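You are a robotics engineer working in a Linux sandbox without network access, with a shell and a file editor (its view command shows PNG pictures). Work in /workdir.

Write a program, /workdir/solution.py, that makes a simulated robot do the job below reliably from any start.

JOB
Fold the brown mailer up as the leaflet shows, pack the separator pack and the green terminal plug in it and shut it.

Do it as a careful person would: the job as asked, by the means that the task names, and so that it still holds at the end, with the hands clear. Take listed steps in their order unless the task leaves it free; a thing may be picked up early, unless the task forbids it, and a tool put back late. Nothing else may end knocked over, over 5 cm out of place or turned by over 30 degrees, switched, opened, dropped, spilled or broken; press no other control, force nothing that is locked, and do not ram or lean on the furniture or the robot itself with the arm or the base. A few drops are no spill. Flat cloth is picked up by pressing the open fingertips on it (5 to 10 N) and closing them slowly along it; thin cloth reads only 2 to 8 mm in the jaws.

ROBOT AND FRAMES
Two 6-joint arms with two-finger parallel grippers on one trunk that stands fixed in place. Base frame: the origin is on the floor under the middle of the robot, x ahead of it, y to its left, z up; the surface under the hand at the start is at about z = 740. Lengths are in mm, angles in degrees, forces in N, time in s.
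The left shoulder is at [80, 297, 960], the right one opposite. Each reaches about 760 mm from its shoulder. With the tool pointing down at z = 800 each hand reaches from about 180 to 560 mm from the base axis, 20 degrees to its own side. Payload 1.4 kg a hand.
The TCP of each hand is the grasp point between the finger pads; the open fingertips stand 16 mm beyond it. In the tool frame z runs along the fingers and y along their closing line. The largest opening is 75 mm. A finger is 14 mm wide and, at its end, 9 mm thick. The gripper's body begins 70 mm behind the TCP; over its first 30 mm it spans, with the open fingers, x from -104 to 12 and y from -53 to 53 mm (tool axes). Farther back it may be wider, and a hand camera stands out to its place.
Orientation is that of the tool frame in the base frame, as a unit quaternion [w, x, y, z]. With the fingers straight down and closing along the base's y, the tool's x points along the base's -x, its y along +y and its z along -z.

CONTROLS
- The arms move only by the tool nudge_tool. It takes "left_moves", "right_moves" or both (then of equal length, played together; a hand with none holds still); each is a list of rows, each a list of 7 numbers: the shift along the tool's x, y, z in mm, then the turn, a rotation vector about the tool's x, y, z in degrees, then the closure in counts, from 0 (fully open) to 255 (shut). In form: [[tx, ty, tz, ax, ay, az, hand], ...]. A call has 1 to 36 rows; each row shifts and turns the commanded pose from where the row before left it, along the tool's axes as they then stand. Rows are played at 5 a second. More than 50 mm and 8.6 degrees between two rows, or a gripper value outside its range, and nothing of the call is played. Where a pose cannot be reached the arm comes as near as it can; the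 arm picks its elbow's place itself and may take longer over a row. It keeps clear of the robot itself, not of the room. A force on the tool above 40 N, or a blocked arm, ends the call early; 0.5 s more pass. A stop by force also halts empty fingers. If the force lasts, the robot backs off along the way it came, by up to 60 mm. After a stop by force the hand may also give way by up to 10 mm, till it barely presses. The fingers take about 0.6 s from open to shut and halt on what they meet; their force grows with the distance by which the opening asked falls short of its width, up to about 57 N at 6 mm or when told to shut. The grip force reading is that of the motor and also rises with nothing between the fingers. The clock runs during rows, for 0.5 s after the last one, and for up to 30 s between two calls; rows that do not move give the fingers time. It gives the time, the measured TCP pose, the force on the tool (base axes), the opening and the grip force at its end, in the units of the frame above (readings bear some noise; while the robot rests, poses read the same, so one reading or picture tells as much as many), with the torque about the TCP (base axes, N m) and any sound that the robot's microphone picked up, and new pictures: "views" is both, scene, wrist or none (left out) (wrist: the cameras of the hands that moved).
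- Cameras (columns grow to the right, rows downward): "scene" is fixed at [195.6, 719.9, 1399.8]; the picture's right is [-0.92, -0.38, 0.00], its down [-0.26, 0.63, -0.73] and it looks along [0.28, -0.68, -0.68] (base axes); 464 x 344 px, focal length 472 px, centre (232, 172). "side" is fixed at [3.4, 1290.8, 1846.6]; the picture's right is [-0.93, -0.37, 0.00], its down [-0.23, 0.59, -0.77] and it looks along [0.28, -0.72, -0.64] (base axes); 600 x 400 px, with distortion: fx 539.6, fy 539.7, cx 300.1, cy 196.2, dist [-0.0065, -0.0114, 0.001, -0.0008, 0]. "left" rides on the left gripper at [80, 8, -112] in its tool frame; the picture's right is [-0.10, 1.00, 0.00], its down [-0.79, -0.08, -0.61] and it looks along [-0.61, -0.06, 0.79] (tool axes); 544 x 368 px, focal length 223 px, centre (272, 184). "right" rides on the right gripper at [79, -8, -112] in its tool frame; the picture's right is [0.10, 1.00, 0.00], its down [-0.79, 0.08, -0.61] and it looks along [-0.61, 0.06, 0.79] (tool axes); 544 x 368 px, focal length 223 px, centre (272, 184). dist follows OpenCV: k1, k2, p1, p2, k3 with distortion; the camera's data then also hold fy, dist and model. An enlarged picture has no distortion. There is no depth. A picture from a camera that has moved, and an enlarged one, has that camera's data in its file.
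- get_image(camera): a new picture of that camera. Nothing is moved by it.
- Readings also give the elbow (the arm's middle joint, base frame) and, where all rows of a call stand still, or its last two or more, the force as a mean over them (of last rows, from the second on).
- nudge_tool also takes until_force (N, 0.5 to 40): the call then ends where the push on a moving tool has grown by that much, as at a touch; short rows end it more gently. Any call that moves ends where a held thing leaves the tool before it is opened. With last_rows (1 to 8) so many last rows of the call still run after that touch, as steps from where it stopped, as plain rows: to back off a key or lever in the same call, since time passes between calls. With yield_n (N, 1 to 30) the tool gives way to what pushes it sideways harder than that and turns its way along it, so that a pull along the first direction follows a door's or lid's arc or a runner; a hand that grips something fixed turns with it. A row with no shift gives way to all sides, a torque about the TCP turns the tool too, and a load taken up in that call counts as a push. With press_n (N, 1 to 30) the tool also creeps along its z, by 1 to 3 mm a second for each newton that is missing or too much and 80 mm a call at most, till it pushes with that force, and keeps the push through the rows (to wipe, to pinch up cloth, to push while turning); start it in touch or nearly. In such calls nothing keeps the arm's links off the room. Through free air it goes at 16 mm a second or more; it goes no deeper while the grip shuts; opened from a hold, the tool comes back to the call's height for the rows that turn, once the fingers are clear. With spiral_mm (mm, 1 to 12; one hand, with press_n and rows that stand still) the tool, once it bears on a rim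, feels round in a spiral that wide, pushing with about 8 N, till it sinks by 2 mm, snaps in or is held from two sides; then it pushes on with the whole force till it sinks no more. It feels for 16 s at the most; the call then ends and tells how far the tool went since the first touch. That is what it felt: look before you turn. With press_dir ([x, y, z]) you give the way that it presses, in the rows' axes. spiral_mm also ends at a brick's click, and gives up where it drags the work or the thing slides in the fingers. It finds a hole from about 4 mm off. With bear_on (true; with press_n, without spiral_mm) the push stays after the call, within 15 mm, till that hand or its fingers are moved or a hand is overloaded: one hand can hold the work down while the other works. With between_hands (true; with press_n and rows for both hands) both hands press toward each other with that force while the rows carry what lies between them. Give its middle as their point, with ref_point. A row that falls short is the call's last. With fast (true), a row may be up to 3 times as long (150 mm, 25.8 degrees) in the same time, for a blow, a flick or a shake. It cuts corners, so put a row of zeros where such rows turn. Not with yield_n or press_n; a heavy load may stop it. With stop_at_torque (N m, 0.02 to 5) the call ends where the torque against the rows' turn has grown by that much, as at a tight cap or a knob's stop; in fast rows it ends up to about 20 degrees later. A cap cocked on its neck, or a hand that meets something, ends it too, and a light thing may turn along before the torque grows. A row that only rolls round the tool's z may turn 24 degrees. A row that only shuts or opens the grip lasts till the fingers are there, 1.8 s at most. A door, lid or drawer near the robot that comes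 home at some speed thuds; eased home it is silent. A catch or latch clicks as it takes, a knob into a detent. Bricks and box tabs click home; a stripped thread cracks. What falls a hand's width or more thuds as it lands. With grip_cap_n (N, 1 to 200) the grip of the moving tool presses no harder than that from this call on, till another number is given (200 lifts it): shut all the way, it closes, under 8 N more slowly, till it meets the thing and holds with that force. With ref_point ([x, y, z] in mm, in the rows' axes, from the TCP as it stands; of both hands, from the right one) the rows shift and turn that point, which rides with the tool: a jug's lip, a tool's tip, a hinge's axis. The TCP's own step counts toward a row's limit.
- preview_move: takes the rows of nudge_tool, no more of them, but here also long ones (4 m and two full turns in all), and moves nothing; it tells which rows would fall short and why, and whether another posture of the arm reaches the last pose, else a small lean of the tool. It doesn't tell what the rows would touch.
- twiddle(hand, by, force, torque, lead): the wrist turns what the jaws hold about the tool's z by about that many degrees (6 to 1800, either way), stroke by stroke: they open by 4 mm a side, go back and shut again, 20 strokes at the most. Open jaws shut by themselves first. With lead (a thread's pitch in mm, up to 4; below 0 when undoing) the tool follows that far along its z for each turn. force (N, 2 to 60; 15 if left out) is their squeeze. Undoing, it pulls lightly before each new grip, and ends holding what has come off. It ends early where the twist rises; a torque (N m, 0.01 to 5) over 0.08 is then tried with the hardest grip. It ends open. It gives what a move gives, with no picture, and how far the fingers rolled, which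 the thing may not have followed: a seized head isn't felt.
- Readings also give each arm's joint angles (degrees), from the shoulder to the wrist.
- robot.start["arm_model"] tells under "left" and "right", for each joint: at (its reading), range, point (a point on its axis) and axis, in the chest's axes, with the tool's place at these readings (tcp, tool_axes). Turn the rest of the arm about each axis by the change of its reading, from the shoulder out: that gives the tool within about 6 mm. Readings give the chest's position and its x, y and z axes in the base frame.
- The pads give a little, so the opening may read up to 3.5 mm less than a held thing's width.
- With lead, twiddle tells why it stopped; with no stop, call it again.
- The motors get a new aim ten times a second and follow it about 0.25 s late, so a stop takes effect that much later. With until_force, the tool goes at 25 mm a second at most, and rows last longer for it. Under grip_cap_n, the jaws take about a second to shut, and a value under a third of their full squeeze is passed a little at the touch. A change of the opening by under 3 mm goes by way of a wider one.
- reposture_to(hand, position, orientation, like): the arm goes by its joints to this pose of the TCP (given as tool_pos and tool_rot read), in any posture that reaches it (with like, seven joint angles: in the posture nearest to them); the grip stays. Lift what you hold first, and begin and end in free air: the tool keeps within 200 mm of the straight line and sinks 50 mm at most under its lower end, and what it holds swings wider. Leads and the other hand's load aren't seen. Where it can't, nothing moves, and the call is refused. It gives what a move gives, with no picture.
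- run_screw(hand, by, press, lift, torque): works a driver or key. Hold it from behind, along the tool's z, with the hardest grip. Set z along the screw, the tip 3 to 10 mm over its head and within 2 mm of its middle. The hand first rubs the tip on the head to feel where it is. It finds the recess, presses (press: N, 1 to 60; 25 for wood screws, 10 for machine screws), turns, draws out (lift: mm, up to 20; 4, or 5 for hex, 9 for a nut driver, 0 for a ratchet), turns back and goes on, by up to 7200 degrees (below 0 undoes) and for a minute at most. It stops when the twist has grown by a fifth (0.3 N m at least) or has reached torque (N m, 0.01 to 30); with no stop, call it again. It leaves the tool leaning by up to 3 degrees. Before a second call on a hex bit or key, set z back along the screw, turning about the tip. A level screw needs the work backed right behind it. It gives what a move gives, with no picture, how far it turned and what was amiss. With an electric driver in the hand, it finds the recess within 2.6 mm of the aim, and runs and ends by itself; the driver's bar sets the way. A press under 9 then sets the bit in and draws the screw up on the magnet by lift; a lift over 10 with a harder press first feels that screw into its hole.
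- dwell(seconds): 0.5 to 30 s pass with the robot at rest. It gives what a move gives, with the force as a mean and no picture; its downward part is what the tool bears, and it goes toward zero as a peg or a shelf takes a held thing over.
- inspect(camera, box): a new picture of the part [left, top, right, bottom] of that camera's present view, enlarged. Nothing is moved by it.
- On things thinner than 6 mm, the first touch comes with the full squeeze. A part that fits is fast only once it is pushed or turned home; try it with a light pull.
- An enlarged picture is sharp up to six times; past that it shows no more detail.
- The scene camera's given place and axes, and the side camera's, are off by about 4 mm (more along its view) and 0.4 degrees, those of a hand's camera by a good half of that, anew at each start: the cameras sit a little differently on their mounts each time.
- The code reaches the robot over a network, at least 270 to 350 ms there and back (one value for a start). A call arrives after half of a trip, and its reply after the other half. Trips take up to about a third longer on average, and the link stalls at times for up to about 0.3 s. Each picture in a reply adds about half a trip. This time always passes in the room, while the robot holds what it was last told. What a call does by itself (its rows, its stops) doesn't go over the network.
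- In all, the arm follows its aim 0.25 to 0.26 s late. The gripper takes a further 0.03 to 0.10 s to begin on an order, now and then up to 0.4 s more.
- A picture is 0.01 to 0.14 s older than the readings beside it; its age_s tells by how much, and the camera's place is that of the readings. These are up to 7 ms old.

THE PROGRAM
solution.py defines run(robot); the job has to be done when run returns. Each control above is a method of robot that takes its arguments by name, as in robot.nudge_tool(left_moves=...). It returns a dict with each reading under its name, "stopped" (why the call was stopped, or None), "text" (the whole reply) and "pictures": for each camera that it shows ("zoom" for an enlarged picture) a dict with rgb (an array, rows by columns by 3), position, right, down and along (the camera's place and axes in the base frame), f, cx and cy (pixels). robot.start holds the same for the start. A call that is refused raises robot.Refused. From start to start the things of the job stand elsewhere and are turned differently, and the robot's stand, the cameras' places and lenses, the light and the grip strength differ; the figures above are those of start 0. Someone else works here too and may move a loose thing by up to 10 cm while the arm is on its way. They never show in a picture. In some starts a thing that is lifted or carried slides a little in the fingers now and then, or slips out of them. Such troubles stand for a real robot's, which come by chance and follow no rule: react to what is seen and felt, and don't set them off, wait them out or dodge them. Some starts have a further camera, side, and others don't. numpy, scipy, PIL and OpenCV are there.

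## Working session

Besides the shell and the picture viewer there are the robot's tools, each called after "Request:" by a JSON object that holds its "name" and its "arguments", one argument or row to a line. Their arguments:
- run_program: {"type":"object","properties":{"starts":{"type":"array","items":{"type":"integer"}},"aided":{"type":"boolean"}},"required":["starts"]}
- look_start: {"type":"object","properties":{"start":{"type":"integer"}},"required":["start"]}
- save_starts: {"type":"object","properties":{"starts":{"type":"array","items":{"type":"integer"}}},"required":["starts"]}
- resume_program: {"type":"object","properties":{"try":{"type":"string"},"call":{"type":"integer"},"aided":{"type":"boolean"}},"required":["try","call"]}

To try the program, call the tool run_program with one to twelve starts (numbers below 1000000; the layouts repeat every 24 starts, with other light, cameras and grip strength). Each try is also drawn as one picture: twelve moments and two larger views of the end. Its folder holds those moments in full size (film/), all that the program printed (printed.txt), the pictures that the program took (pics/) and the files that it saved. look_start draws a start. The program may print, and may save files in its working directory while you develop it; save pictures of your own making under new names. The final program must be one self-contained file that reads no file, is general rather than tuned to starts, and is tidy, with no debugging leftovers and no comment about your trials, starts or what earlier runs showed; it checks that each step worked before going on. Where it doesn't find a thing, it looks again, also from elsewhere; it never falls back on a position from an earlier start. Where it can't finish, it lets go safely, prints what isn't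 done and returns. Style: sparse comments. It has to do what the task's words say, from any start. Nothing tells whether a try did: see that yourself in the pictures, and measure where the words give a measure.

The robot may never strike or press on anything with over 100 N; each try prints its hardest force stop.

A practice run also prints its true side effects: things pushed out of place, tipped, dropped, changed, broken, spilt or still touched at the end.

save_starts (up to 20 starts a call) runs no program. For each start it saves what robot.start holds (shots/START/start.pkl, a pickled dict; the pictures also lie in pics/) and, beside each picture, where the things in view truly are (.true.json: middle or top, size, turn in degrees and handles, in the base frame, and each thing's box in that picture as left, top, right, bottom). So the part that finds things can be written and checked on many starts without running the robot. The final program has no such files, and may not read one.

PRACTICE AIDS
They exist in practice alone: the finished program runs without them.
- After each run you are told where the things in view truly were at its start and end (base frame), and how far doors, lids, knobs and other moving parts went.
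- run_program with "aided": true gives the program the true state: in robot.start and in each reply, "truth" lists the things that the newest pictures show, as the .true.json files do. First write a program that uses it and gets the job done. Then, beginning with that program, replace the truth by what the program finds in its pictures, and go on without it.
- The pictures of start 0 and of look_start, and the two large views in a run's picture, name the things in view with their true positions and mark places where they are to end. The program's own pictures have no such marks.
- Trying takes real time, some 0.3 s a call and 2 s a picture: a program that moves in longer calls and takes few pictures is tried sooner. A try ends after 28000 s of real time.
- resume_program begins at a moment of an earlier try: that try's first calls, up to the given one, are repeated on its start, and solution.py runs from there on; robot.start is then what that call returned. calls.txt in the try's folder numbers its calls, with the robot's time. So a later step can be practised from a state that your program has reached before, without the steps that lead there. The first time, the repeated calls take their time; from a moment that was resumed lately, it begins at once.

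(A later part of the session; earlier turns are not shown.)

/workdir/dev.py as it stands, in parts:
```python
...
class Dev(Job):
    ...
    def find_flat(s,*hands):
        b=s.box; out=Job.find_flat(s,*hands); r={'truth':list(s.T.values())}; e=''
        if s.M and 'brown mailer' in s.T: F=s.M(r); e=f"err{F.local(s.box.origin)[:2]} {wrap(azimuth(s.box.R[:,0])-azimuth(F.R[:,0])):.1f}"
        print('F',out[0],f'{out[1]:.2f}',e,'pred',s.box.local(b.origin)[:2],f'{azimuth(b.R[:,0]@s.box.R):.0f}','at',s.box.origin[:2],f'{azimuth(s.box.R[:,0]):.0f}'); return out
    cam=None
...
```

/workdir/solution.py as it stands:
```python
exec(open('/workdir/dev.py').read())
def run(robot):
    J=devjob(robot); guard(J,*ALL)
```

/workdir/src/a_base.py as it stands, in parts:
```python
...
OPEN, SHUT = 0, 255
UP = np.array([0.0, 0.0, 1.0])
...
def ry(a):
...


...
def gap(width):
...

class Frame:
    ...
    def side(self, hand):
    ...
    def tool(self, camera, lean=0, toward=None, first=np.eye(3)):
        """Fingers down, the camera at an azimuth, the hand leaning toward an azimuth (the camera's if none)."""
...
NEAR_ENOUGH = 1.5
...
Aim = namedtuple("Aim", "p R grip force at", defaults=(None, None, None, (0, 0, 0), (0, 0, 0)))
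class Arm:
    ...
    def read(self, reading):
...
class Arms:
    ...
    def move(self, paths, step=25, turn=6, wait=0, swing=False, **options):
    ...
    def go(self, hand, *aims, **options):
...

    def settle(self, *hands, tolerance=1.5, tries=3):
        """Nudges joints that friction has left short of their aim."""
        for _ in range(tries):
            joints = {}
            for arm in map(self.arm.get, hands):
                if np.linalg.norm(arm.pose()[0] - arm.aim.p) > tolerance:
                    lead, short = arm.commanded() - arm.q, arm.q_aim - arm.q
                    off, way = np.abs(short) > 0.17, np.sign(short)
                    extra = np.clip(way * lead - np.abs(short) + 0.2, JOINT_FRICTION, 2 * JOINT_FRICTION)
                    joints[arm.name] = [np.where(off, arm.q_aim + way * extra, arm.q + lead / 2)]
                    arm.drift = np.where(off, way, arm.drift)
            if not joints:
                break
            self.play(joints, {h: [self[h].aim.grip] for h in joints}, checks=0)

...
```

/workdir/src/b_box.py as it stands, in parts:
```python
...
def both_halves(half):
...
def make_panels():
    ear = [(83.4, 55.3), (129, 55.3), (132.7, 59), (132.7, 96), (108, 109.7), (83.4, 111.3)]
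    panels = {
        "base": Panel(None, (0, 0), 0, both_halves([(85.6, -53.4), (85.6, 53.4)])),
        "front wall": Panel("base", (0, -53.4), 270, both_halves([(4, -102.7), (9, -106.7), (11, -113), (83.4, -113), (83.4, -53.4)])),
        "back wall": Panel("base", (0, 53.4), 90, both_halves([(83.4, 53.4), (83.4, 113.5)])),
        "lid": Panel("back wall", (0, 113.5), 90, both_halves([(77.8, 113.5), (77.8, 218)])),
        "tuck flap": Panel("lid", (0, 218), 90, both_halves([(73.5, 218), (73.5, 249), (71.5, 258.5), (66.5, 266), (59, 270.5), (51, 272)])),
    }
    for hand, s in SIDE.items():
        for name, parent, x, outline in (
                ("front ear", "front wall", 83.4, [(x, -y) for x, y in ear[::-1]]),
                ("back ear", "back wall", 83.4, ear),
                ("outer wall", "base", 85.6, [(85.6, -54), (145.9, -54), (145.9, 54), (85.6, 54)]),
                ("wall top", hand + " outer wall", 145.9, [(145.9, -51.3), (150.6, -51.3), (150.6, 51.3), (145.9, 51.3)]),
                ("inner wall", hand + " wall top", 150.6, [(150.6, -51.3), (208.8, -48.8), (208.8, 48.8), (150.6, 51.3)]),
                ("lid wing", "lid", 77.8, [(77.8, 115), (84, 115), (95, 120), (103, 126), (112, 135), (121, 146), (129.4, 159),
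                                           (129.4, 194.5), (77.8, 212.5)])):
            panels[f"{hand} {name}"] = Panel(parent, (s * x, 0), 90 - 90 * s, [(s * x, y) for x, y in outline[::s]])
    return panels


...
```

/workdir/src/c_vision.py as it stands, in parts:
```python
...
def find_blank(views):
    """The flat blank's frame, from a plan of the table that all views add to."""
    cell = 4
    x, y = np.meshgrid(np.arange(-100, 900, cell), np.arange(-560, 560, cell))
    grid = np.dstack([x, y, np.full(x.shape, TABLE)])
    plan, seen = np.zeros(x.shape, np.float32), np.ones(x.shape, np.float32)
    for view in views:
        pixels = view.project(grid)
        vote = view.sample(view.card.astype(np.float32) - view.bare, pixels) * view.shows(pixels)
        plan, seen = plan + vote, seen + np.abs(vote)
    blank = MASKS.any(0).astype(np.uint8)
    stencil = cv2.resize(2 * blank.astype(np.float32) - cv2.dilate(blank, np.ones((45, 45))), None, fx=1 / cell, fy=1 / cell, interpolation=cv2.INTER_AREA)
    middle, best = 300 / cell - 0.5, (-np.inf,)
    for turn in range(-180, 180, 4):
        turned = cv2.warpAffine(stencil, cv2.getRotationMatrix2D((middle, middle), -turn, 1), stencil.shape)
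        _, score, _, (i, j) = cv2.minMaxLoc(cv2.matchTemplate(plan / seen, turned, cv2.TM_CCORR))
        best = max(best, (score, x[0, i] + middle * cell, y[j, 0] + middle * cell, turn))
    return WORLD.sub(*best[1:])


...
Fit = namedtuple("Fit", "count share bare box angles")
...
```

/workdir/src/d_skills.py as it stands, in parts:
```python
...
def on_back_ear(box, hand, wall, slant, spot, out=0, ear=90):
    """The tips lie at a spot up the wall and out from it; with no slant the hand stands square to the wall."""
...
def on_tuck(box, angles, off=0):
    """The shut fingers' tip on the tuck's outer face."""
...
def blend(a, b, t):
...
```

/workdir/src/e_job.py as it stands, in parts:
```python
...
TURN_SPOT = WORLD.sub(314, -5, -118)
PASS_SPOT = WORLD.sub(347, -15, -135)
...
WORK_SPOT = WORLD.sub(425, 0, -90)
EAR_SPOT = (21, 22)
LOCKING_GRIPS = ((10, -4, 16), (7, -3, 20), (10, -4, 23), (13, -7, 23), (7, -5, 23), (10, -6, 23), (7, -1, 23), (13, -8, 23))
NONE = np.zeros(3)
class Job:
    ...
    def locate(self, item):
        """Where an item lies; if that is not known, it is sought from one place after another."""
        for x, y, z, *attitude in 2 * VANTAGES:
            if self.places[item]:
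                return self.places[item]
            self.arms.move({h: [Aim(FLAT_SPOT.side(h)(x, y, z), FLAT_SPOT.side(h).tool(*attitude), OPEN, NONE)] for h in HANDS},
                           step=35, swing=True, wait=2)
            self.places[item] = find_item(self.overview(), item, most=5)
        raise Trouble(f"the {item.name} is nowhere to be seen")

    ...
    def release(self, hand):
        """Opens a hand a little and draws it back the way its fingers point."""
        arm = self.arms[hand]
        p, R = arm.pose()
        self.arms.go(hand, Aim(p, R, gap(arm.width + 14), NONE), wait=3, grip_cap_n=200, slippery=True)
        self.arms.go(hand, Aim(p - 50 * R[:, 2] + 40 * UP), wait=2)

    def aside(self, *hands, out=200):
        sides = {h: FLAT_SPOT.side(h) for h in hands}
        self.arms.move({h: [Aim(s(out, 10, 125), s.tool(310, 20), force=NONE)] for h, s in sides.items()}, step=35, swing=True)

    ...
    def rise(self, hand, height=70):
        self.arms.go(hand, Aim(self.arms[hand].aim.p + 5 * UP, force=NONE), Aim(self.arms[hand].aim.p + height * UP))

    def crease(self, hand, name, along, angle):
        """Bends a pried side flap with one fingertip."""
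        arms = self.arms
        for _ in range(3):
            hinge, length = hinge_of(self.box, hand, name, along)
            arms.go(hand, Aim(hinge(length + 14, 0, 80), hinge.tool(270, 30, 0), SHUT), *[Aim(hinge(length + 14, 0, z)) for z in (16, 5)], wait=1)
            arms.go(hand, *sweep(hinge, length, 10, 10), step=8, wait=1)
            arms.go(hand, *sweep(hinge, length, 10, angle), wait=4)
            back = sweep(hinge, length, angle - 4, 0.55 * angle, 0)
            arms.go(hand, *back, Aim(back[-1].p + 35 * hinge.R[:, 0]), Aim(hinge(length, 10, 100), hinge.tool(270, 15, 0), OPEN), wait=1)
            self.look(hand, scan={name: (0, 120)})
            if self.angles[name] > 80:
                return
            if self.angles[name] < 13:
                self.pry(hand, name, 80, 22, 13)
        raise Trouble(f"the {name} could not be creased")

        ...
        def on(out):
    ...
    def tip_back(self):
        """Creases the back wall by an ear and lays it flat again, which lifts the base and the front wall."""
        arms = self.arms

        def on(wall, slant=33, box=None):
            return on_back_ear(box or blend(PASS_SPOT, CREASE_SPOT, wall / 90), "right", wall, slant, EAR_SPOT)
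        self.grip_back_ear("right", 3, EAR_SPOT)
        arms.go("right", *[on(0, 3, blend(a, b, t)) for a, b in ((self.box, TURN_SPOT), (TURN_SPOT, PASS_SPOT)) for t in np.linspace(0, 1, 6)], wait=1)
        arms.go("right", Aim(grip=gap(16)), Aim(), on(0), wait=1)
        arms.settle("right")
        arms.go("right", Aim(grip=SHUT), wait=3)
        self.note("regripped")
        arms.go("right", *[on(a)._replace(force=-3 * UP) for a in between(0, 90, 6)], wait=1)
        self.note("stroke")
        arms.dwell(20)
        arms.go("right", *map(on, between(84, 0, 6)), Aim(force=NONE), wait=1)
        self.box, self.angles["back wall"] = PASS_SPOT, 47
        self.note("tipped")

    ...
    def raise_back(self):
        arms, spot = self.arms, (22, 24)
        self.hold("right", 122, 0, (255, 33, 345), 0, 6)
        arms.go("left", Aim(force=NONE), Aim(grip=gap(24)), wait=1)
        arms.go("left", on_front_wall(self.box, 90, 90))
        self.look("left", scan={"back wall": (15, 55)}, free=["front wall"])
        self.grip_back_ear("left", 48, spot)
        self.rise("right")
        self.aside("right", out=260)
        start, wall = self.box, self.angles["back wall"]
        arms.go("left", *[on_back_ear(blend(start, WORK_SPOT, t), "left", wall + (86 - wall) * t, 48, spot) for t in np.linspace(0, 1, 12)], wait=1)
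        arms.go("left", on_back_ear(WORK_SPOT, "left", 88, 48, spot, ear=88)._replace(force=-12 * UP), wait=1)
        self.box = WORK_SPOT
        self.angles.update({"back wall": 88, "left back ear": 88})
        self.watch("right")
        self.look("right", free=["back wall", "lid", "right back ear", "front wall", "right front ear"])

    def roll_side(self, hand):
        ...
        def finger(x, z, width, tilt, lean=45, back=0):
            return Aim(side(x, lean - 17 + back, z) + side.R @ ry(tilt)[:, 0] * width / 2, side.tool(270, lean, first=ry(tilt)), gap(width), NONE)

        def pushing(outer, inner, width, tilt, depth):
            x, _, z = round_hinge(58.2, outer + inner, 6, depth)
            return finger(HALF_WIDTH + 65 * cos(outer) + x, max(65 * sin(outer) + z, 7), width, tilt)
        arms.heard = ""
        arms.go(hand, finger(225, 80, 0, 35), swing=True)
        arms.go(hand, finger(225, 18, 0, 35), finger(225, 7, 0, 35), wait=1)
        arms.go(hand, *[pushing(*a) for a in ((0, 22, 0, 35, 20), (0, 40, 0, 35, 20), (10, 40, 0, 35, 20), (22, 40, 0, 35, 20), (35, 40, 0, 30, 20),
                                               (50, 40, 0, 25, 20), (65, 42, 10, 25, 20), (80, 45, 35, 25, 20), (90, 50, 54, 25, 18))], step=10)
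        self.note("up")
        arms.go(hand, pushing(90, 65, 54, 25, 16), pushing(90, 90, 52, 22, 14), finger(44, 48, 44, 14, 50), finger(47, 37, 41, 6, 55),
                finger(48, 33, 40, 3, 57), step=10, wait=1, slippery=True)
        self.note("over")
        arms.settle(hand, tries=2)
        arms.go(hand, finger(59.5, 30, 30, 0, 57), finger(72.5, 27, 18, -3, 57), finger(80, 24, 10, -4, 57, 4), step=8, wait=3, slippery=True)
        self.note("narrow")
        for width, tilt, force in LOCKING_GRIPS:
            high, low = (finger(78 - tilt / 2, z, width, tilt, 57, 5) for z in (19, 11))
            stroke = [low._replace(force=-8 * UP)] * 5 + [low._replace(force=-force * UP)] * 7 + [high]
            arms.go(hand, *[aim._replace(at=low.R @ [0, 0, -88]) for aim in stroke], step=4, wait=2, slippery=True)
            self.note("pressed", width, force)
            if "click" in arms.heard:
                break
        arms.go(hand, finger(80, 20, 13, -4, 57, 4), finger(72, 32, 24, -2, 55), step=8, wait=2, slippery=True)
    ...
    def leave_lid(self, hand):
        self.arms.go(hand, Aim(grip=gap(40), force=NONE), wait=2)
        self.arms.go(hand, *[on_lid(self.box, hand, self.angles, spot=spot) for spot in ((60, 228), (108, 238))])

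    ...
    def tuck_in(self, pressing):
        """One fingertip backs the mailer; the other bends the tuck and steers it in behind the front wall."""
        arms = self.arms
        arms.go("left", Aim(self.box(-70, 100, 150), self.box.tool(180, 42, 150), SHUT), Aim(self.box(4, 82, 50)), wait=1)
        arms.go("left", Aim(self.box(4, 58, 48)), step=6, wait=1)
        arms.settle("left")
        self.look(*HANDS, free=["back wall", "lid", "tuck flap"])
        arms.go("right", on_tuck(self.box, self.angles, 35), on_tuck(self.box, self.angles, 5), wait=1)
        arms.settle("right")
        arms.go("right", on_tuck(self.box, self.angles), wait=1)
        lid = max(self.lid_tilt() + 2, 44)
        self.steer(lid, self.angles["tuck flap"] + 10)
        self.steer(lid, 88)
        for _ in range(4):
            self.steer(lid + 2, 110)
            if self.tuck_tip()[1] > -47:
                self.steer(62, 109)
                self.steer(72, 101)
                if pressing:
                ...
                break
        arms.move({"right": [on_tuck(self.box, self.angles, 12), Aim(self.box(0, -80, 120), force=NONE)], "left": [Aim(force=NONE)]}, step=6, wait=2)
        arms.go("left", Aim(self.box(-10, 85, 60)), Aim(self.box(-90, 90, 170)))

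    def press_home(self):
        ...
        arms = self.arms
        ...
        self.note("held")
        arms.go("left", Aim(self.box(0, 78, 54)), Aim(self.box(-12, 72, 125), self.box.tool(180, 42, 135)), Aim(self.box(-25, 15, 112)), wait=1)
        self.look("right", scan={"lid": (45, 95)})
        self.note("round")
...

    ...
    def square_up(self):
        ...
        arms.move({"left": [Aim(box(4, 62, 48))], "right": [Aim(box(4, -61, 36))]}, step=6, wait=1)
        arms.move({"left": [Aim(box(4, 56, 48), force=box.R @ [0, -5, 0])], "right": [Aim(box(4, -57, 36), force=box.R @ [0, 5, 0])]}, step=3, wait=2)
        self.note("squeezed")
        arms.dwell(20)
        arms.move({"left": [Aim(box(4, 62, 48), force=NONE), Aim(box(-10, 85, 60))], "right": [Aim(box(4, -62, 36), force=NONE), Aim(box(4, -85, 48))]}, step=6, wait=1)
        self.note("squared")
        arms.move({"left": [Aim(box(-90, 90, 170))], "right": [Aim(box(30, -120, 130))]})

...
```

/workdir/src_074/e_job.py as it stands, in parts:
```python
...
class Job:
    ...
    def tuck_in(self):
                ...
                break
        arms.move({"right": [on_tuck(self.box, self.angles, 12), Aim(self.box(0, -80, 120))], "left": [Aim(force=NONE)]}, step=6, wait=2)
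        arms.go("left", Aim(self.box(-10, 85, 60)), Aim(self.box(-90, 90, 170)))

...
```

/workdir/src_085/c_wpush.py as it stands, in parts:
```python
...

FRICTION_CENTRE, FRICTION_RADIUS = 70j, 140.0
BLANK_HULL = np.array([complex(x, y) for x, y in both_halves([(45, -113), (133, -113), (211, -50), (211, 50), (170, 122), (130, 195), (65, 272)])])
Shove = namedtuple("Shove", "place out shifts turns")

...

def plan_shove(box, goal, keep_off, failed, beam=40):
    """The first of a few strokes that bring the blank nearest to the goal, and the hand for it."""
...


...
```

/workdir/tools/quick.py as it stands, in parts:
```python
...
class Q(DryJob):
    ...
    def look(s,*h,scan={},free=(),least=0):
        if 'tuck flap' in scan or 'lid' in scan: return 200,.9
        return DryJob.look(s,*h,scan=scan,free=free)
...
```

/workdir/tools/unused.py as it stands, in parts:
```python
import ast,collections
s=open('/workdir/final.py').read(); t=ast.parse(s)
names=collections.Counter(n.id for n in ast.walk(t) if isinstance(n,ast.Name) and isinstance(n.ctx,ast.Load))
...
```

```bash
cd /workdir; python3 - <<'E'
def sub(p,*pairs):
    p='/workdir/'+p; s=open(p).read()
    for a,b in pairs:
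        assert a in s,(p,a); s=s.replace(a,b)
    open(p,'w').write(s)
sub('src/a_base.py',("def settle(self, *hands, tolerance=1.5, tries=3):","def settle(self, *hands, tries=3):"),("arm.aim.p) > tolerance:","arm.aim.p) > NEAR_ENOUGH:"))
sub('src/b_box.py',('''both_halves([(73.5, 218), (73.5, 249), (71.5, 258.5), (66.5, 266), (59, 270.5), (51, 272)])),''','both_halves(tuck)),'),
 ('''    panels = {\n''','''    tuck = [(73.5, 218), (73.5, 249), (71.5, 258.5), (66.5, 266), (59, 270.5), (51, 272)]\n    panels = {\n'''))
sub('src/c_vision.py',('''    stencil = cv2.resize(2 * blank.astype(np.float32) - cv2.dilate(blank, np.ones((45, 45))), None, fx=1 / cell, fy=1 / cell, interpolation=cv2.INTER_AREA)
''','''    stencil = 2 * blank.astype(np.float32) - cv2.dilate(blank, np.ones((45, 45)))
    stencil = cv2.resize(stencil, None, fx=1 / cell, fy=1 / cell, interpolation=cv2.INTER_AREA)
'''))
sub('src/c_wpush.py',('''BLANK_HULL = np.array([complex(x, y) for x, y in both_halves([(45, -113), (133, -113), (211, -50), (211, 50), (170, 122), (130, 195), (65, 272)])])''',
 '''BLANK_HULL = np.array(both_halves([(45, -113), (133, -113), (211, -50), (211, 50), (170, 122), (130, 195), (65, 272)])) @ [1, 1j]'''),
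 ("def plan_shove(box, goal, keep_off, failed, beam=40):","def plan_shove(box, goal, keep_off, failed):"),("[:beam]","[:BEAM_WIDTH]"),
 ("FRICTION_CENTRE, FRICTION_RADIUS = 70j, 140.0\n","FRICTION_CENTRE, FRICTION_RADIUS = 70j, 140.0\nBEAM_WIDTH = 40\n"))
sub('src/e_job.py',
 ('''hinge.tool(270, 30, 0), SHUT), *[Aim(hinge(length + 14, 0, z)) for z in (16, 5)], wait=1)''','''hinge.tool(270, 30, 0), SHUT),
                    *[Aim(hinge(length + 14, 0, z)) for z in (16, 5)], wait=1)'''),
 ('''        arms.go("right", *[on(0, 3, blend(a, b, t)) for a, b in ((self.box, TURN_SPOT), (TURN_SPOT, PASS_SPOT)) for t in np.linspace(0, 1, 6)], wait=1)
''','''        legs = (self.box, TURN_SPOT), (TURN_SPOT, PASS_SPOT)
        arms.go("right", *[on(0, 3, blend(a, b, t)) for a, b in legs for t in np.linspace(0, 1, 6)], wait=1)
'''),
 ('''        arms.go("left", *[on_back_ear(blend(start, WORK_SPOT, t), "left", wall + (86 - wall) * t, 48, spot) for t in np.linspace(0, 1, 12)], wait=1)
''','''        arms.go("left", *[on_back_ear(blend(start, WORK_SPOT, t), "left", wall + (86 - wall) * t, 48, spot)
                          for t in np.linspace(0, 1, 12)], wait=1)
'''),
 ('''            return Aim(side(x, lean - 17 + back, z) + side.R @ ry(tilt)[:, 0] * width / 2, side.tool(270, lean, first=ry(tilt)), gap(width), NONE)
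''','''            p = side(x, lean - 17 + back, z) + side.R @ ry(tilt)[:, 0] * width / 2
            return Aim(p, side.tool(270, lean, first=ry(tilt)), gap(width))
'''),
 ('''        arms.go(hand, *[pushing(*a) for a in ((0, 22, 0, 35, 20), (0, 40, 0, 35, 20), (10, 40, 0, 35, 20), (22, 40, 0, 35, 20), (35, 40, 0, 30, 20),
                                               (50, 40, 0, 25, 20), (65, 42, 10, 25, 20), (80, 45, 35, 25, 20), (90, 50, 54, 25, 18))], step=10)
''','''        arms.go(hand, *[pushing(*stage) for stage in SIDE_LIFT], step=10)
'''),
 ('''LOCKING_GRIPS = (''','''SIDE_LIFT = ((0, 22, 0, 35, 20), (0, 40, 0, 35, 20), (10, 40, 0, 35, 20), (22, 40, 0, 35, 20), (35, 40, 0, 30, 20),
             (50, 40, 0, 25, 20), (65, 42, 10, 25, 20), (80, 45, 35, 25, 20), (90, 50, 54, 25, 18))
LOCKING_GRIPS = ('''),
 ('''finger(72.5, 27, 18, -3, 57), finger(80, 24, 10, -4, 57, 4), step=8, wait=3, slippery=True)''','''finger(72.5, 27, 18, -3, 57), finger(80, 24, 10, -4, 57, 4),
                step=8, wait=3, slippery=True)'''),
 ('''        arms.move({"right": [on_tuck(self.box, self.angles, 12), Aim(self.box(0, -80, 120), force=NONE)], "left": [Aim(force=NONE)]}, step=6, wait=2)
''','''        arms.move({"right": [on_tuck(self.box, self.angles, 12), Aim(self.box(0, -80, 120))], "left": [Aim(force=NONE)]}, step=6, wait=2)
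'''),
 ('''self.box.tool(180, 42, 135)), Aim(self.box(-25, 15, 112)), wait=1)''','''self.box.tool(180, 42, 135)),
                Aim(self.box(-25, 15, 112)), wait=1)'''),
 ('''force=box.R @ [0, -5, 0])], "right": [Aim(box(4, -57, 36)''','''force=box.R @ [0, -5, 0])],
                   "right": [Aim(box(4, -57, 36)'''),
 ('''        arms.move({"left": [Aim(box(4, 62, 48), force=NONE), Aim(box(-10, 85, 60))], "right": [Aim(box(4, -62, 36), force=NONE), Aim(box(4, -85, 48))]}, step=6, wait=1)
''','''        arms.move({"left": [Aim(box(4, 62, 48)), Aim(box(-10, 85, 60))],
                   "right": [Aim(box(4, -62, 36)), Aim(box(4, -85, 48))]}, step=6, wait=1)
'''),
 (", OPEN, NONE)",", OPEN)"),("gap(arm.width + 14), NONE)","gap(arm.width + 14))"),("s.tool(310, 20), force=NONE)","s.tool(310, 20))"),
 ("Aim(self.arms[hand].aim.p + 5 * UP, force=NONE)","Aim(self.arms[hand].aim.p + 5 * UP)"),("Aim(grip=gap(40), force=NONE)","Aim(grip=gap(40))"))
sub('dev.py',("print('F',out[0],f'{out[1]:.2f}',e,","print('F',e,"))
sub('tools/quick.py',("if 'tuck flap' in scan or 'lid' in scan: return 200,.9","if 'tuck flap' in scan or 'lid' in scan: return Fit(200,.9,0,s.box,s.angles)"))
E
grep -n "find_blank\|200,.9" steps.py tools/*.py | head; python3 tools/build.py; python3 tools/unused.py; python3 tools/quick.py | tail -3; cat steps.py
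```

```text
tools/dry.py:42:        if 'tuck flap' in scan: return 200,.9
tools/dry.py:44:        return 200,.9
tools/dry.py:45:    def find_flat(s,*h): return 200,.9
tools/gaps.py:29:        if 'tuck flap' in scan or 'lid' in scan: return 200,.9
tools/gaps.py:30:        if 'back wall' in scan: s.angles['back wall']=31; return 200,.9
tools/quick.py:13:    def find_flat(s,*h): return 200,.9
tools/quick.py:15:        if 'tuck flap' in scan or 'lid' in scan: return Fit(200,.9,0,s.box,s.angles)
1676 lines
unused def run
default never overridden __init__ arm
140 0
r (215+0j) (206-12j) -7
16 1.3874101638793945
ok
def staged(i,name):
    def f(J):
        J.cam='scene' if i>=5 and name!='pack' else None
        STAGES[i][0](J) if name!='survey' else J.survey()
        if name=='survey': J.M=Map(J.box,J.robot.start); print('SURVEY',J.box.origin-J.M.T.origin)
        J.mark(name)
    f.__name__=name; return f
NAMES='survey clear slid pried ears back box pack wings tuck shut'.split()
ALL=[staged(i,n) for i,n in enumerate(NAMES)]
def after(name): return ALL[NAMES.index(name)+1:]
```

```bash
cd /workdir; sed -i "s/return 200,.9/return Fit(200,.9,0,s.box,s.angles)/" tools/gaps.py tools/dry.py; cp final.py solution.py; cp final.py final_a.py; grep -n "note" solution.py; python3 -c "import solution; print(solution.run)"
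```

```text
<function run at 0x7f8b1ee45300>
```

Request:
{"name": "run_program", "arguments": {
  "starts": [72,73,74,75,76,77,78,79,80,81,82,83]
}}

```text
start 72: the program ran to its end; ended at 1233 s after 820 calls; force stops 0; side effects: none; picture: runs/085_start72/film.png
truly, at the start (base frame, mm): brown mailer middle [403.0, 155.0, 741.0], turned -104.0 degrees; separator pack middle [547.0, 253.0, 751.0], turned -73.0 degrees; brown mailer inside top [407.0, 154.0, 742.0], turned -104.0 degrees; green terminal plug middle [335.0, -138.0, 749.0], turned 96.0 degrees; brown mailer right inner wall middle [360.0, -19.0, 741.0], turned to 0.0 degrees (shut 90.0, open 0.0); brown mailer right wall top middle [367.0, 11.0, 741.0], turned to 0.0 degrees (shut 90.0, open 0.0); brown mailer right front ear middle [298.0, 71.0, 741.0], turned to -0.0 degrees (shut 90.0, open 0.0); brown mailer right outer wall middle [375.0, 43.0, 741.0], turned to -0.0 degrees (shut 90.0, open 0.0); brown mailer right back ear middle [457.0, 32.0, 741.0], turned to 0.0 degrees (shut 90.0, open 0.0); brown mailer front wall middle [323.0, 175.0, 741.0], turned to 0.0 degrees (shut 90.0, open 0.0); brown mailer right lid wing middle [541.0, 18.0, 741.0], turned to 0.0 degrees (shut 90.0, open 0.0); brown mailer left inner wall middle [447.0, 330.0, 741.0], turned to 0.0 degrees (shut 90.0, open 0.0); brown mailer back wall middle [485.0, 135.0, 741.0], turned to -0.0 degrees (shut 90.0, open 0.0); brown mailer left front ear middle [350.0, 279.0, 741.0], turned to -0.0 degrees (shut 90.0, open 0.0); brown mailer left wall top middle [440.0, 299.0, 741.0], turned to 0.0 degrees (shut 90.0, open 0.0); brown mailer left outer wall middle [432.0, 268.0, 741.0],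 turned to 0.0 degrees (shut 90.0, open 0.0)
truly, at the end (base frame, mm): brown mailer middle [481.0, -89.0, 741.0], turned -38.0 degrees; separator pack middle [458.0, -71.0, 751.0], turned 50.0 degrees; brown mailer inside top [484.0, -86.0, 742.0], turned -38.0 degrees; green terminal plug middle [499.0, -105.0, 751.0], turned 55.0 degrees; brown mailer left wall top middle [415.0, -38.0, 801.0], turned to 85.9 degrees (shut 90.0, open 0.0); brown mailer left lid wing middle [425.0, -41.0, 777.0], turned to 97.6 degrees (shut 90.0, open 0.0); brown mailer left outer wall middle [413.0, -36.0, 771.0], turned to 89.6 degrees (shut 90.0, open 0.0); brown mailer left inner wall middle [417.0, -40.0, 772.0], turned to 93.4 degrees (shut 90.0, open 0.0); brown mailer left back ear middle [434.0, -13.0, 770.0], turned to 89.7 degrees (shut 90.0, open 0.0); brown mailer left front ear middle [397.0, -61.0, 769.0], turned to 89.5 degrees (shut 90.0, open 0.0); brown mailer front wall middle [449.0, -131.0, 771.0], turned to 91.3 degrees (shut 90.0, open 0.0); brown mailer right front ear middle [530.0, -163.0, 769.0], turned to 89.5 degrees (shut 90.0, open 0.0); brown mailer tuck flap middle [451.0, -128.0, 770.0], turned to 84.5 degrees (shut 90.0, open 0.0); brown mailer lid middle [484.0, -86.0, 799.0], turned to 94.8 degrees (shut 90.0, open 0.0); brown mailer right wall top middle [548.0, -140.0, 801.0], turned to 83.5 degrees (shut 90.0, open 0.0); brown mailer right inner wall middle [546.0, -138.0, 772.0], turned to 95.7 degrees (shut 90.0, open 0.0)
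truly, parts that move: brown mailer right inner wall turns from 90 (shut) to 0 (open) degrees: 0 at the start, -0.1 to 127.3 on the way, 95.7 at the end; brown mailer right wall top turns from 90 (shut) to 0 (open) degrees: 0 at the start, 0 to 87.5 on the way, 83.5 at the end; brown mailer right front ear turns from 90 (shut) to 0 (open) degrees: -0 at the start, -10 to 156.8 on the way, 89.5 at the end; brown mailer right outer wall turns from 90 (shut) to 0 (open) degrees: -0 at the start, -0.2 to 90.4 on the way, 89.6 at the end; brown mailer right back ear turns from 90 (shut) to 0 (open) degrees: 0 at the start, 0 to 172 on the way, 89.7 at the end; brown mailer front wall turns from 90 (shut) to 0 (open) degrees: 0 at the start, 0 to 145.9 on the way, 91.3 at the end; brown mailer right lid wing turns from 90 (shut) to 0 (open) degrees: 0 at the start, 0 to 166.5 on the way, 96.3 at the end; brown mailer left inner wall turns from 90 (shut) to 0 (open) degrees: 0 at the start, -0.5 to 131.1 on the way, 93.4 at the end
The mailer is folded, packed and shut.

start 73: the program ran to its end; ended at 1162 s after 816 calls; force stops 0; side effects: none; picture: runs/085_start73/film.png
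truly, at the start (base frame, mm): brown mailer middle [434.0, -81.0, 741.0], turned -86.0 degrees; separator pack middle [439.0, 273.0, 749.0], turned 173.0 degrees; brown mailer inside top [438.0, -81.0, 742.0], turned -86.0 degrees; green terminal plug middle [620.0, -382.0, 749.0], turned 138.0 degrees; brown mailer left front ear middle [345.0, 19.0, 741.0], turned to -0.0 degrees (shut 90.0, open 0.0); brown mailer left inner wall middle [421.0, 98.0, 741.0], turned to 0.0 degrees (shut 90.0, open 0.0); brown mailer left wall top middle [423.0, 67.0, 741.0], turned to 0.0 degrees (shut 90.0, open 0.0); brown mailer left outer wall middle [426.0, 35.0, 741.0], turned to -0.0 degrees (shut 90.0, open 0.0); brown mailer front wall middle [351.0, -87.0, 741.0], turned to 0.0 degrees (shut 90.0, open 0.0); brown mailer left back ear middle [508.0, 32.0, 741.0], turned to 0.0 degrees (shut 90.0, open 0.0); brown mailer right front ear middle [361.0, -194.0, 741.0], turned to -0.0 degrees (shut 90.0, open 0.0); brown mailer back wall middle [518.0, -75.0, 741.0], turned to -0.0 degrees (shut 90.0, open 0.0); brown mailer right inner wall middle [448.0, -261.0, 741.0], turned to 0.0 degrees (shut 90.0, open 0.0); brown mailer right outer wall middle [443.0, -197.0, 741.0], turned to -0.0 degrees (shut 90.0, open 0.0); brown mailer left lid wing middle [593.0, 31.0, 741.0], turned to 0.0 degrees (shut 90.0, open 0.0); brown mailer right wall top middle [445.0, -229.0, 741.0], turned to 0.0 degrees (shut 90.0, open 0.0)
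truly, at the end (base frame, mm): brown mailer middle [482.0, -69.0, 741.0], turned -34.0 degrees; separator pack middle [460.0, -54.0, 751.0], turned -125.0 degrees; brown mailer inside top [484.0, -66.0, 742.0], turned -34.0 degrees; brown mailer left wall top middle [413.0, -22.0, 801.0], turned to 86.1 degrees (shut 90.0, open 0.0); brown mailer left lid wing middle [420.0, -25.0, 778.0], turned to 93.7 degrees (shut 90.0, open 0.0); brown mailer left outer wall middle [411.0, -21.0, 771.0], turned to 89.6 degrees (shut 90.0, open 0.0); brown mailer left inner wall middle [415.0, -24.0, 772.0], turned to 93.2 degrees (shut 90.0, open 0.0); brown mailer left back ear middle [430.0, 3.0, 770.0], turned to 89.5 degrees (shut 90.0, open 0.0); brown mailer left front ear middle [396.0, -47.0, 769.0], turned to 89.5 degrees (shut 90.0, open 0.0); brown mailer tuck flap middle [454.0, -111.0, 774.0], turned to 88.2 degrees (shut 90.0, open 0.0); brown mailer front wall middle [453.0, -113.0, 771.0], turned to 91.3 degrees (shut 90.0, open 0.0); brown mailer right front ear middle [535.0, -140.0, 769.0], turned to 89.5 degrees (shut 90.0, open 0.0); brown mailer lid middle [484.0, -67.0, 801.0], turned to 91.4 degrees (shut 90.0, open 0.0); brown mailer right wall top middle [552.0, -116.0, 801.0], turned to 84.8 degrees (shut 90.0, open 0.0); brown mailer right lid wing middle [545.0, -110.0, 779.0], turned to 97.7 degrees (shut 90.0, open 0.0); brown mailer right inner wall middle [549.0, -114.0, 772.0], turned to 94.5 degrees (shut 90.0, open 0.0)
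truly, parts that move: brown mailer left front ear turns from 90 (shut) to 0 (open) degrees: -0 at the start, -11.2 to 168 on the way, 89.5 at the end; brown mailer left inner wall turns from 90 (shut) to 0 (open) degrees: 0 at the start, -0.3 to 129.1 on the way, 93.2 at the end; brown mailer left wall top turns from 90 (shut) to 0 (open) degrees: 0 at the start, -1.2 to 88.6 on the way, 86.1 at the end; brown mailer left outer wall turns from 90 (shut) to 0 (open) degrees: -0 at the start, -0.4 to 90.4 on the way, 89.6 at the end; brown mailer front wall turns from 90 (shut) to 0 (open) degrees: 0 at the start, 0 to 146.5 on the way, 91.3 at the end; brown mailer left back ear turns from 90 (shut) to 0 (open) degrees: 0 at the start, 0 to 172 on the way, 89.5 at the end; brown mailer right front ear turns from 90 (shut) to 0 (open) degrees: -0 at the start, -11.2 to 159.6 on the way, 89.5 at the end; brown mailer back wall turns from 90 (shut) to 0 (open) degrees: -0 at the start, -0.2 to 90.7 on the way, 88.8 at the end
The mailer is folded, packed and shut.

start 74: the program ran to its end; ended at 1398 s after 903 calls; force stops 0; side effects: none; picture: runs/085_start74/film.png
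truly, at the start (base frame, mm): brown mailer middle [412.0, -16.0, 741.0], turned 70.0 degrees; separator pack middle [369.0, 322.0, 749.0], turned -143.0 degrees; brown mailer inside top [408.0, -15.0, 742.0], turned 70.0 degrees; green terminal plug middle [483.0, -297.0, 749.0], turned 92.0 degrees; brown mailer left back ear middle [299.0, -88.0, 741.0], turned to 0.0 degrees (shut 90.0, open 0.0); brown mailer right lid wing middle [289.0, 135.0, 741.0], turned to 0.0 degrees (shut 90.0, open 0.0); brown mailer left outer wall middle [373.0, -125.0, 741.0], turned to -0.0 degrees (shut 90.0, open 0.0); brown mailer right back ear middle [372.0, 113.0, 741.0], turned to 0.0 degrees (shut 90.0, open 0.0); brown mailer left wall top middle [362.0, -155.0, 741.0], turned to 0.0 degrees (shut 90.0, open 0.0); brown mailer left inner wall middle [351.0, -185.0, 741.0], turned to 0.0 degrees (shut 90.0, open 0.0); brown mailer lid middle [256.0, 41.0, 741.0], turned to -0.0 degrees (shut 90.0, open 0.0); brown mailer left lid wing middle [221.0, -53.0, 741.0], turned to 0.0 degrees (shut 90.0, open 0.0); brown mailer back wall middle [334.0, 13.0, 741.0], turned to -0.0 degrees (shut 90.0, open 0.0); brown mailer tuck flap middle [182.0, 68.0, 741.0], turned to -0.0 degrees (shut 90.0, open 0.0); brown mailer left front ear middle [453.0, -144.0, 741.0], turned to -0.0 degrees (shut 90.0, open 0.0); brown mailer right outer wall middle [452.0, 93.0, 741.0], turned to -0.0 degrees (shut 90.0, open 0.0)
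truly, at the end (base frame, mm): brown mailer middle [458.0, -97.0, 741.0], turned -40.0 degrees; separator pack middle [441.0, -85.0, 751.0], turned -131.0 degrees; brown mailer inside top [460.0, -94.0, 742.0], turned -40.0 degrees; green terminal plug middle [479.0, -118.0, 751.0], turned -129.0 degrees; brown mailer left wall top middle [394.0, -43.0, 801.0], turned to 84.6 degrees (shut 90.0, open 0.0); brown mailer left lid wing middle [400.0, -47.0, 777.0], turned to 92.4 degrees (shut 90.0, open 0.0); brown mailer left outer wall middle [392.0, -42.0, 771.0], turned to 89.6 degrees (shut 90.0, open 0.0); brown mailer left inner wall middle [396.0, -45.0, 772.0], turned to 94.7 degrees (shut 90.0, open 0.0); brown mailer left back ear middle [413.0, -20.0, 770.0], turned to 89.5 degrees (shut 90.0, open 0.0); brown mailer front wall middle [424.0, -138.0, 771.0], turned to 91.3 degrees (shut 90.0, open 0.0); brown mailer left front ear middle [375.0, -66.0, 769.0], turned to 89.5 degrees (shut 90.0, open 0.0); brown mailer right front ear middle [503.0, -173.0, 769.0], turned to 89.5 degrees (shut 90.0, open 0.0); brown mailer tuck flap middle [425.0, -136.0, 770.0], turned to 86.6 degrees (shut 90.0, open 0.0); brown mailer right wall top middle [522.0, -151.0, 801.0], turned to 83.5 degrees (shut 90.0, open 0.0); brown mailer lid middle [459.0, -96.0, 799.0], turned to 92.9 degrees (shut 90.0, open 0.0); brown mailer right lid wing middle [516.0, -144.0, 777.0], turned to 98.3 degrees (shut 90.0, open 0.0)
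truly, parts that move: brown mailer left back ear turns from 90 (shut) to 0 (open) degrees: 0 at the start, 0 to 172 on the way, 89.5 at the end; brown mailer right lid wing turns from 90 (shut) to 0 (open) degrees: 0 at the start, 0 to 165.5 on the way, 98.3 at the end; brown mailer left outer wall turns from 90 (shut) to 0 (open) degrees: -0 at the start, -0.2 to 90.4 on the way, 89.6 at the end; brown mailer right back ear turns from 90 (shut) to 0 (open) degrees: 0 at the start, 0 to 172 on the way, 89.5 at the end; brown mailer left wall top turns from 90 (shut) to 0 (open) degrees: 0 at the start, 0 to 86.5 on the way, 84.6 at the end; brown mailer left inner wall turns from 90 (shut) to 0 (open) degrees: 0 at the start, -0.9 to 127.6 on the way, 94.7 at the end; brown mailer lid turns from 90 (shut) to 0 (open) degrees: -0 at the start, -1.7 to 98.7 on the way, 92.9 at the end; brown mailer left lid wing turns from 90 (shut) to 0 (open) degrees: 0 at the start, -9.4 to 160.3 on the way, 92.4 at the end
The mailer is folded, packed and shut.

start 75: the program ran to its end; ended at 1262 s after 832 calls; force stops 0; side effects: none; picture: runs/085_start75/film.png
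truly, at the start (base frame, mm): brown mailer middle [353.0, -88.0, 741.0], turned -74.0 degrees; separator pack middle [385.0, 239.0, 749.0], turned -57.0 degrees; brown mailer inside top [357.0, -86.0, 742.0], turned -74.0 degrees; green terminal plug middle [540.0, -348.0, 749.0], turned -56.0 degrees; brown mailer left inner wall middle [303.0, 86.0, 741.0], turned to 0.0 degrees (shut 90.0, open 0.0); brown mailer left wall top middle [312.0, 55.0, 741.0], turned to 0.0 degrees (shut 90.0, open 0.0); brown mailer left outer wall middle [321.0, 24.0, 741.0], turned to -0.0 degrees (shut 90.0, open 0.0); brown mailer left front ear middle [245.0, -7.0, 741.0], turned to -0.0 degrees (shut 90.0, open 0.0); brown mailer left back ear middle [402.0, 38.0, 741.0], turned to 0.0 degrees (shut 90.0, open 0.0); brown mailer front wall middle [273.0, -110.0, 741.0], turned to 0.0 degrees (shut 90.0, open 0.0); brown mailer back wall middle [433.0, -64.0, 741.0], turned to -0.0 degrees (shut 90.0, open 0.0); brown mailer left lid wing middle [486.0, 55.0, 741.0], turned to 0.0 degrees (shut 90.0, open 0.0); brown mailer lid middle [512.0, -42.0, 741.0], turned to -0.0 degrees (shut 90.0, open 0.0); brown mailer right front ear middle [304.0, -213.0, 741.0], turned to -0.0 degrees (shut 90.0, open 0.0); brown mailer right outer wall middle [385.0, -199.0, 741.0], turned to -0.0 degrees (shut 90.0, open 0.0); brown mailer right inner wall middle [403.0, -261.0, 741.0], turned to 0.0 degrees (shut 90.0, open 0.0)
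truly, at the end (base frame, mm): brown mailer middle [500.0, -94.0, 741.0], turned -35.0 degrees; separator pack middle [480.0, -82.0, 751.0], turned 54.0 degrees; brown mailer inside top [502.0, -91.0, 742.0], turned -35.0 degrees; green terminal plug middle [521.0, -114.0, 751.0], turned 57.0 degrees; brown mailer left wall top middle [431.0, -46.0, 801.0], turned to 86.2 degrees (shut 90.0, open 0.0); brown mailer left lid wing middle [438.0, -49.0, 777.0], turned to 92.9 degrees (shut 90.0, open 0.0); brown mailer left outer wall middle [429.0, -44.0, 771.0], turned to 89.6 degrees (shut 90.0, open 0.0); brown mailer left inner wall middle [433.0, -47.0, 772.0], turned to 93.1 degrees (shut 90.0, open 0.0); brown mailer left front ear middle [414.0, -70.0, 769.0], turned to 89.5 degrees (shut 90.0, open 0.0); brown mailer left back ear middle [449.0, -21.0, 770.0], turned to 89.5 degrees (shut 90.0, open 0.0); brown mailer front wall middle [469.0, -137.0, 771.0], turned to 91.3 degrees (shut 90.0, open 0.0); brown mailer right front ear middle [551.0, -166.0, 769.0], turned to 89.5 degrees (shut 90.0, open 0.0); brown mailer tuck flap middle [470.0, -135.0, 770.0], turned to 86.5 degrees (shut 90.0, open 0.0); brown mailer lid middle [501.0, -92.0, 799.0], turned to 93.0 degrees (shut 90.0, open 0.0); brown mailer right wall top middle [568.0, -142.0, 801.0], turned to 84.0 degrees (shut 90.0, open 0.0); brown mailer right lid wing middle [563.0, -136.0, 776.0], turned to 93.0 degrees (shut 90.0, open 0.0)
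truly, parts that move: brown mailer left inner wall turns from 90 (shut) to 0 (open) degrees: 0 at the start, -0.6 to 127.1 on the way, 93.1 at the end; brown mailer left wall top turns from 90 (shut) to 0 (open) degrees: 0 at the start, 0 to 88.1 on the way, 86.2 at the end; brown mailer left outer wall turns from 90 (shut) to 0 (open) degrees: -0 at the start, -0.5 to 90.4 on the way, 89.6 at the end; brown mailer left front ear turns from 90 (shut) to 0 (open) degrees: -0 at the start, -11 to 164.2 on the way, 89.5 at the end; brown mailer left back ear turns from 90 (shut) to 0 (open) degrees: 0 at the start, 0 to 172 on the way, 89.5 at the end; brown mailer front wall turns from 90 (shut) to 0 (open) degrees: 0 at the start, 0 to 146.4 on the way, 91.3 at the end; brown mailer back wall turns from 90 (shut) to 0 (open) degrees: -0 at the start, -0.6 to 90.6 on the way, 89.3 at the end; brown mailer left lid wing turns from 90 (shut) to 0 (open) degrees: 0 at the start, -8.6 to 157.7 on the way, 92.9 at the end
The mailer is folded, packed and shut.

start 76: the program ran to its end; ended at 1185 s after 767 calls; force stops 0; side effects: none; picture: runs/085_start76/film.png
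truly, at the start (base frame, mm): brown mailer middle [442.0, -9.0, 741.0], turned -110.0 degrees; separator pack middle [488.0, 365.0, 749.0], turned -32.0 degrees; brown mailer inside top [446.0, -11.0, 742.0], turned -110.0 degrees; green terminal plug middle [474.0, -227.0, 749.0], turned 5.0 degrees; brown mailer left front ear middle [403.0, 120.0, 741.0], turned to -0.0 degrees (shut 90.0, open 0.0); brown mailer front wall middle [364.0, 20.0, 741.0], turned to 0.0 degrees (shut 90.0, open 0.0); brown mailer left outer wall middle [483.0, 100.0, 741.0], turned to -0.0 degrees (shut 90.0, open 0.0); brown mailer left wall top middle [494.0, 130.0, 741.0], turned to 0.0 degrees (shut 90.0, open 0.0); brown mailer left inner wall middle [505.0, 160.0, 741.0], turned to 0.0 degrees (shut 90.0, open 0.0); brown mailer right front ear middle [328.0, -81.0, 741.0], turned to -0.0 degrees (shut 90.0, open 0.0); brown mailer left back ear middle [556.0, 62.0, 741.0], turned to 0.0 degrees (shut 90.0, open 0.0); brown mailer right outer wall middle [401.0, -118.0, 741.0], turned to -0.0 degrees (shut 90.0, open 0.0); brown mailer back wall middle [520.0, -38.0, 741.0], turned to -0.0 degrees (shut 90.0, open 0.0); brown mailer right wall top middle [390.0, -148.0, 741.0], turned to 0.0 degrees (shut 90.0, open 0.0); brown mailer right inner wall middle [379.0, -178.0, 741.0], turned to 0.0 degrees (shut 90.0, open 0.0); brown mailer right back ear middle [481.0, -138.0, 741.0], turned to 0.0 degrees (shut 90.0, open 0.0)
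truly, at the end (base frame, mm): brown mailer middle [493.0, -88.0, 741.0], turned -35.0 degrees; separator pack middle [475.0, -72.0, 751.0], turned 53.0 degrees; brown mailer inside top [495.0, -85.0, 742.0], turned -35.0 degrees; green terminal plug middle [515.0, -105.0, 751.0], turned 57.0 degrees; brown mailer left wall top middle [424.0, -40.0, 801.0], turned to 86.5 degrees (shut 90.0, open 0.0); brown mailer left lid wing middle [431.0, -44.0, 778.0], turned to 93.9 degrees (shut 90.0, open 0.0); brown mailer left outer wall middle [422.0, -39.0, 771.0], turned to 89.6 degrees (shut 90.0, open 0.0); brown mailer left inner wall middle [426.0, -42.0, 772.0], turned to 92.8 degrees (shut 90.0, open 0.0); brown mailer front wall middle [463.0, -131.0, 771.0], turned to 91.3 degrees (shut 90.0, open 0.0); brown mailer tuck flap middle [464.0, -130.0, 772.0], turned to 87.9 degrees (shut 90.0, open 0.0); brown mailer left back ear middle [441.0, -15.0, 770.0], turned to 89.5 degrees (shut 90.0, open 0.0); brown mailer left front ear middle [407.0, -65.0, 769.0], turned to 89.5 degrees (shut 90.0, open 0.0); brown mailer right front ear middle [545.0, -160.0, 769.0], turned to 89.5 degrees (shut 90.0, open 0.0); brown mailer right wall top middle [561.0, -136.0, 801.0], turned to 87.0 degrees (shut 90.0, open 0.0); brown mailer lid middle [494.0, -86.0, 800.0], turned to 91.7 degrees (shut 90.0, open 0.0); brown mailer right lid wing middle [554.0, -129.0, 778.0], turned to 97.7 degrees (shut 90.0, open 0.0)
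truly, parts that move: brown mailer left front ear turns from 90 (shut) to 0 (open) degrees: -0 at the start, -12.1 to 172 on the way, 89.5 at the end; brown mailer front wall turns from 90 (shut) to 0 (open) degrees: 0 at the start, 0 to 146.9 on the way, 91.3 at the end; brown mailer left outer wall turns from 90 (shut) to 0 (open) degrees: -0 at the start, -0.3 to 90.4 on the way, 89.6 at the end; brown mailer left wall top turns from 90 (shut) to 0 (open) degrees: 0 at the start, 0 to 88.5 on the way, 86.5 at the end; brown mailer left inner wall turns from 90 (shut) to 0 (open) degrees: 0 at the start, -0.3 to 132.1 on the way, 92.8 at the end; brown mailer right front ear turns from 90 (shut) to 0 (open) degrees: -0 at the start, -12.1 to 155.6 on the way, 89.5 at the end; brown mailer left back ear turns from 90 (shut) to 0 (open) degrees: 0 at the start, 0 to 172 on the way, 89.5 at the end; brown mailer right outer wall turns from 90 (shut) to 0 (open) degrees: -0 at the start, -0.1 to 90.4 on the way, 89.6 at the end
The mailer is folded, packed and shut.

start 77: the program ran to its end; ended at 1424 s after 955 calls; force stops 0; side effects: none; picture: runs/085_start77/film.png
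truly, at the start (base frame, mm): brown mailer middle [318.0, -19.0, 741.0], turned 23.0 degrees; separator pack middle [451.0, 201.0, 749.0], turned 121.0 degrees; brown mailer inside top [316.0, -15.0, 742.0], turned 23.0 degrees; green terminal plug middle [334.0, -290.0, 749.0], turned 95.0 degrees; brown mailer left front ear middle [252.0, -136.0, 741.0], turned to -0.0 degrees (shut 90.0, open 0.0); brown mailer front wall middle [351.0, -95.0, 741.0], turned to 0.0 degrees (shut 90.0, open 0.0); brown mailer left outer wall middle [211.0, -65.0, 741.0], turned to -0.0 degrees (shut 90.0, open 0.0); brown mailer left wall top middle [182.0, -78.0, 741.0], turned to -0.0 degrees (shut 90.0, open 0.0); brown mailer left inner wall middle [152.0, -90.0, 741.0], turned to -0.0 degrees (shut 90.0, open 0.0); brown mailer right front ear middle [448.0, -51.0, 741.0], turned to -0.0 degrees (shut 90.0, open 0.0); brown mailer left back ear middle [187.0, 14.0, 741.0], turned to 0.0 degrees (shut 90.0, open 0.0); brown mailer back wall middle [284.0, 58.0, 741.0], turned to -0.0 degrees (shut 90.0, open 0.0); brown mailer right outer wall middle [424.0, 27.0, 741.0], turned to -0.0 degrees (shut 90.0, open 0.0); brown mailer right wall top middle [454.0, 40.0, 741.0], turned to 0.0 degrees (shut 90.0, open 0.0); brown mailer right back ear middle [383.0, 99.0, 741.0], turned to 0.0 degrees (shut 90.0, open 0.0); brown mailer right inner wall middle [483.0, 53.0, 741.0], turned to 0.0 degrees (shut 90.0, open 0.0)
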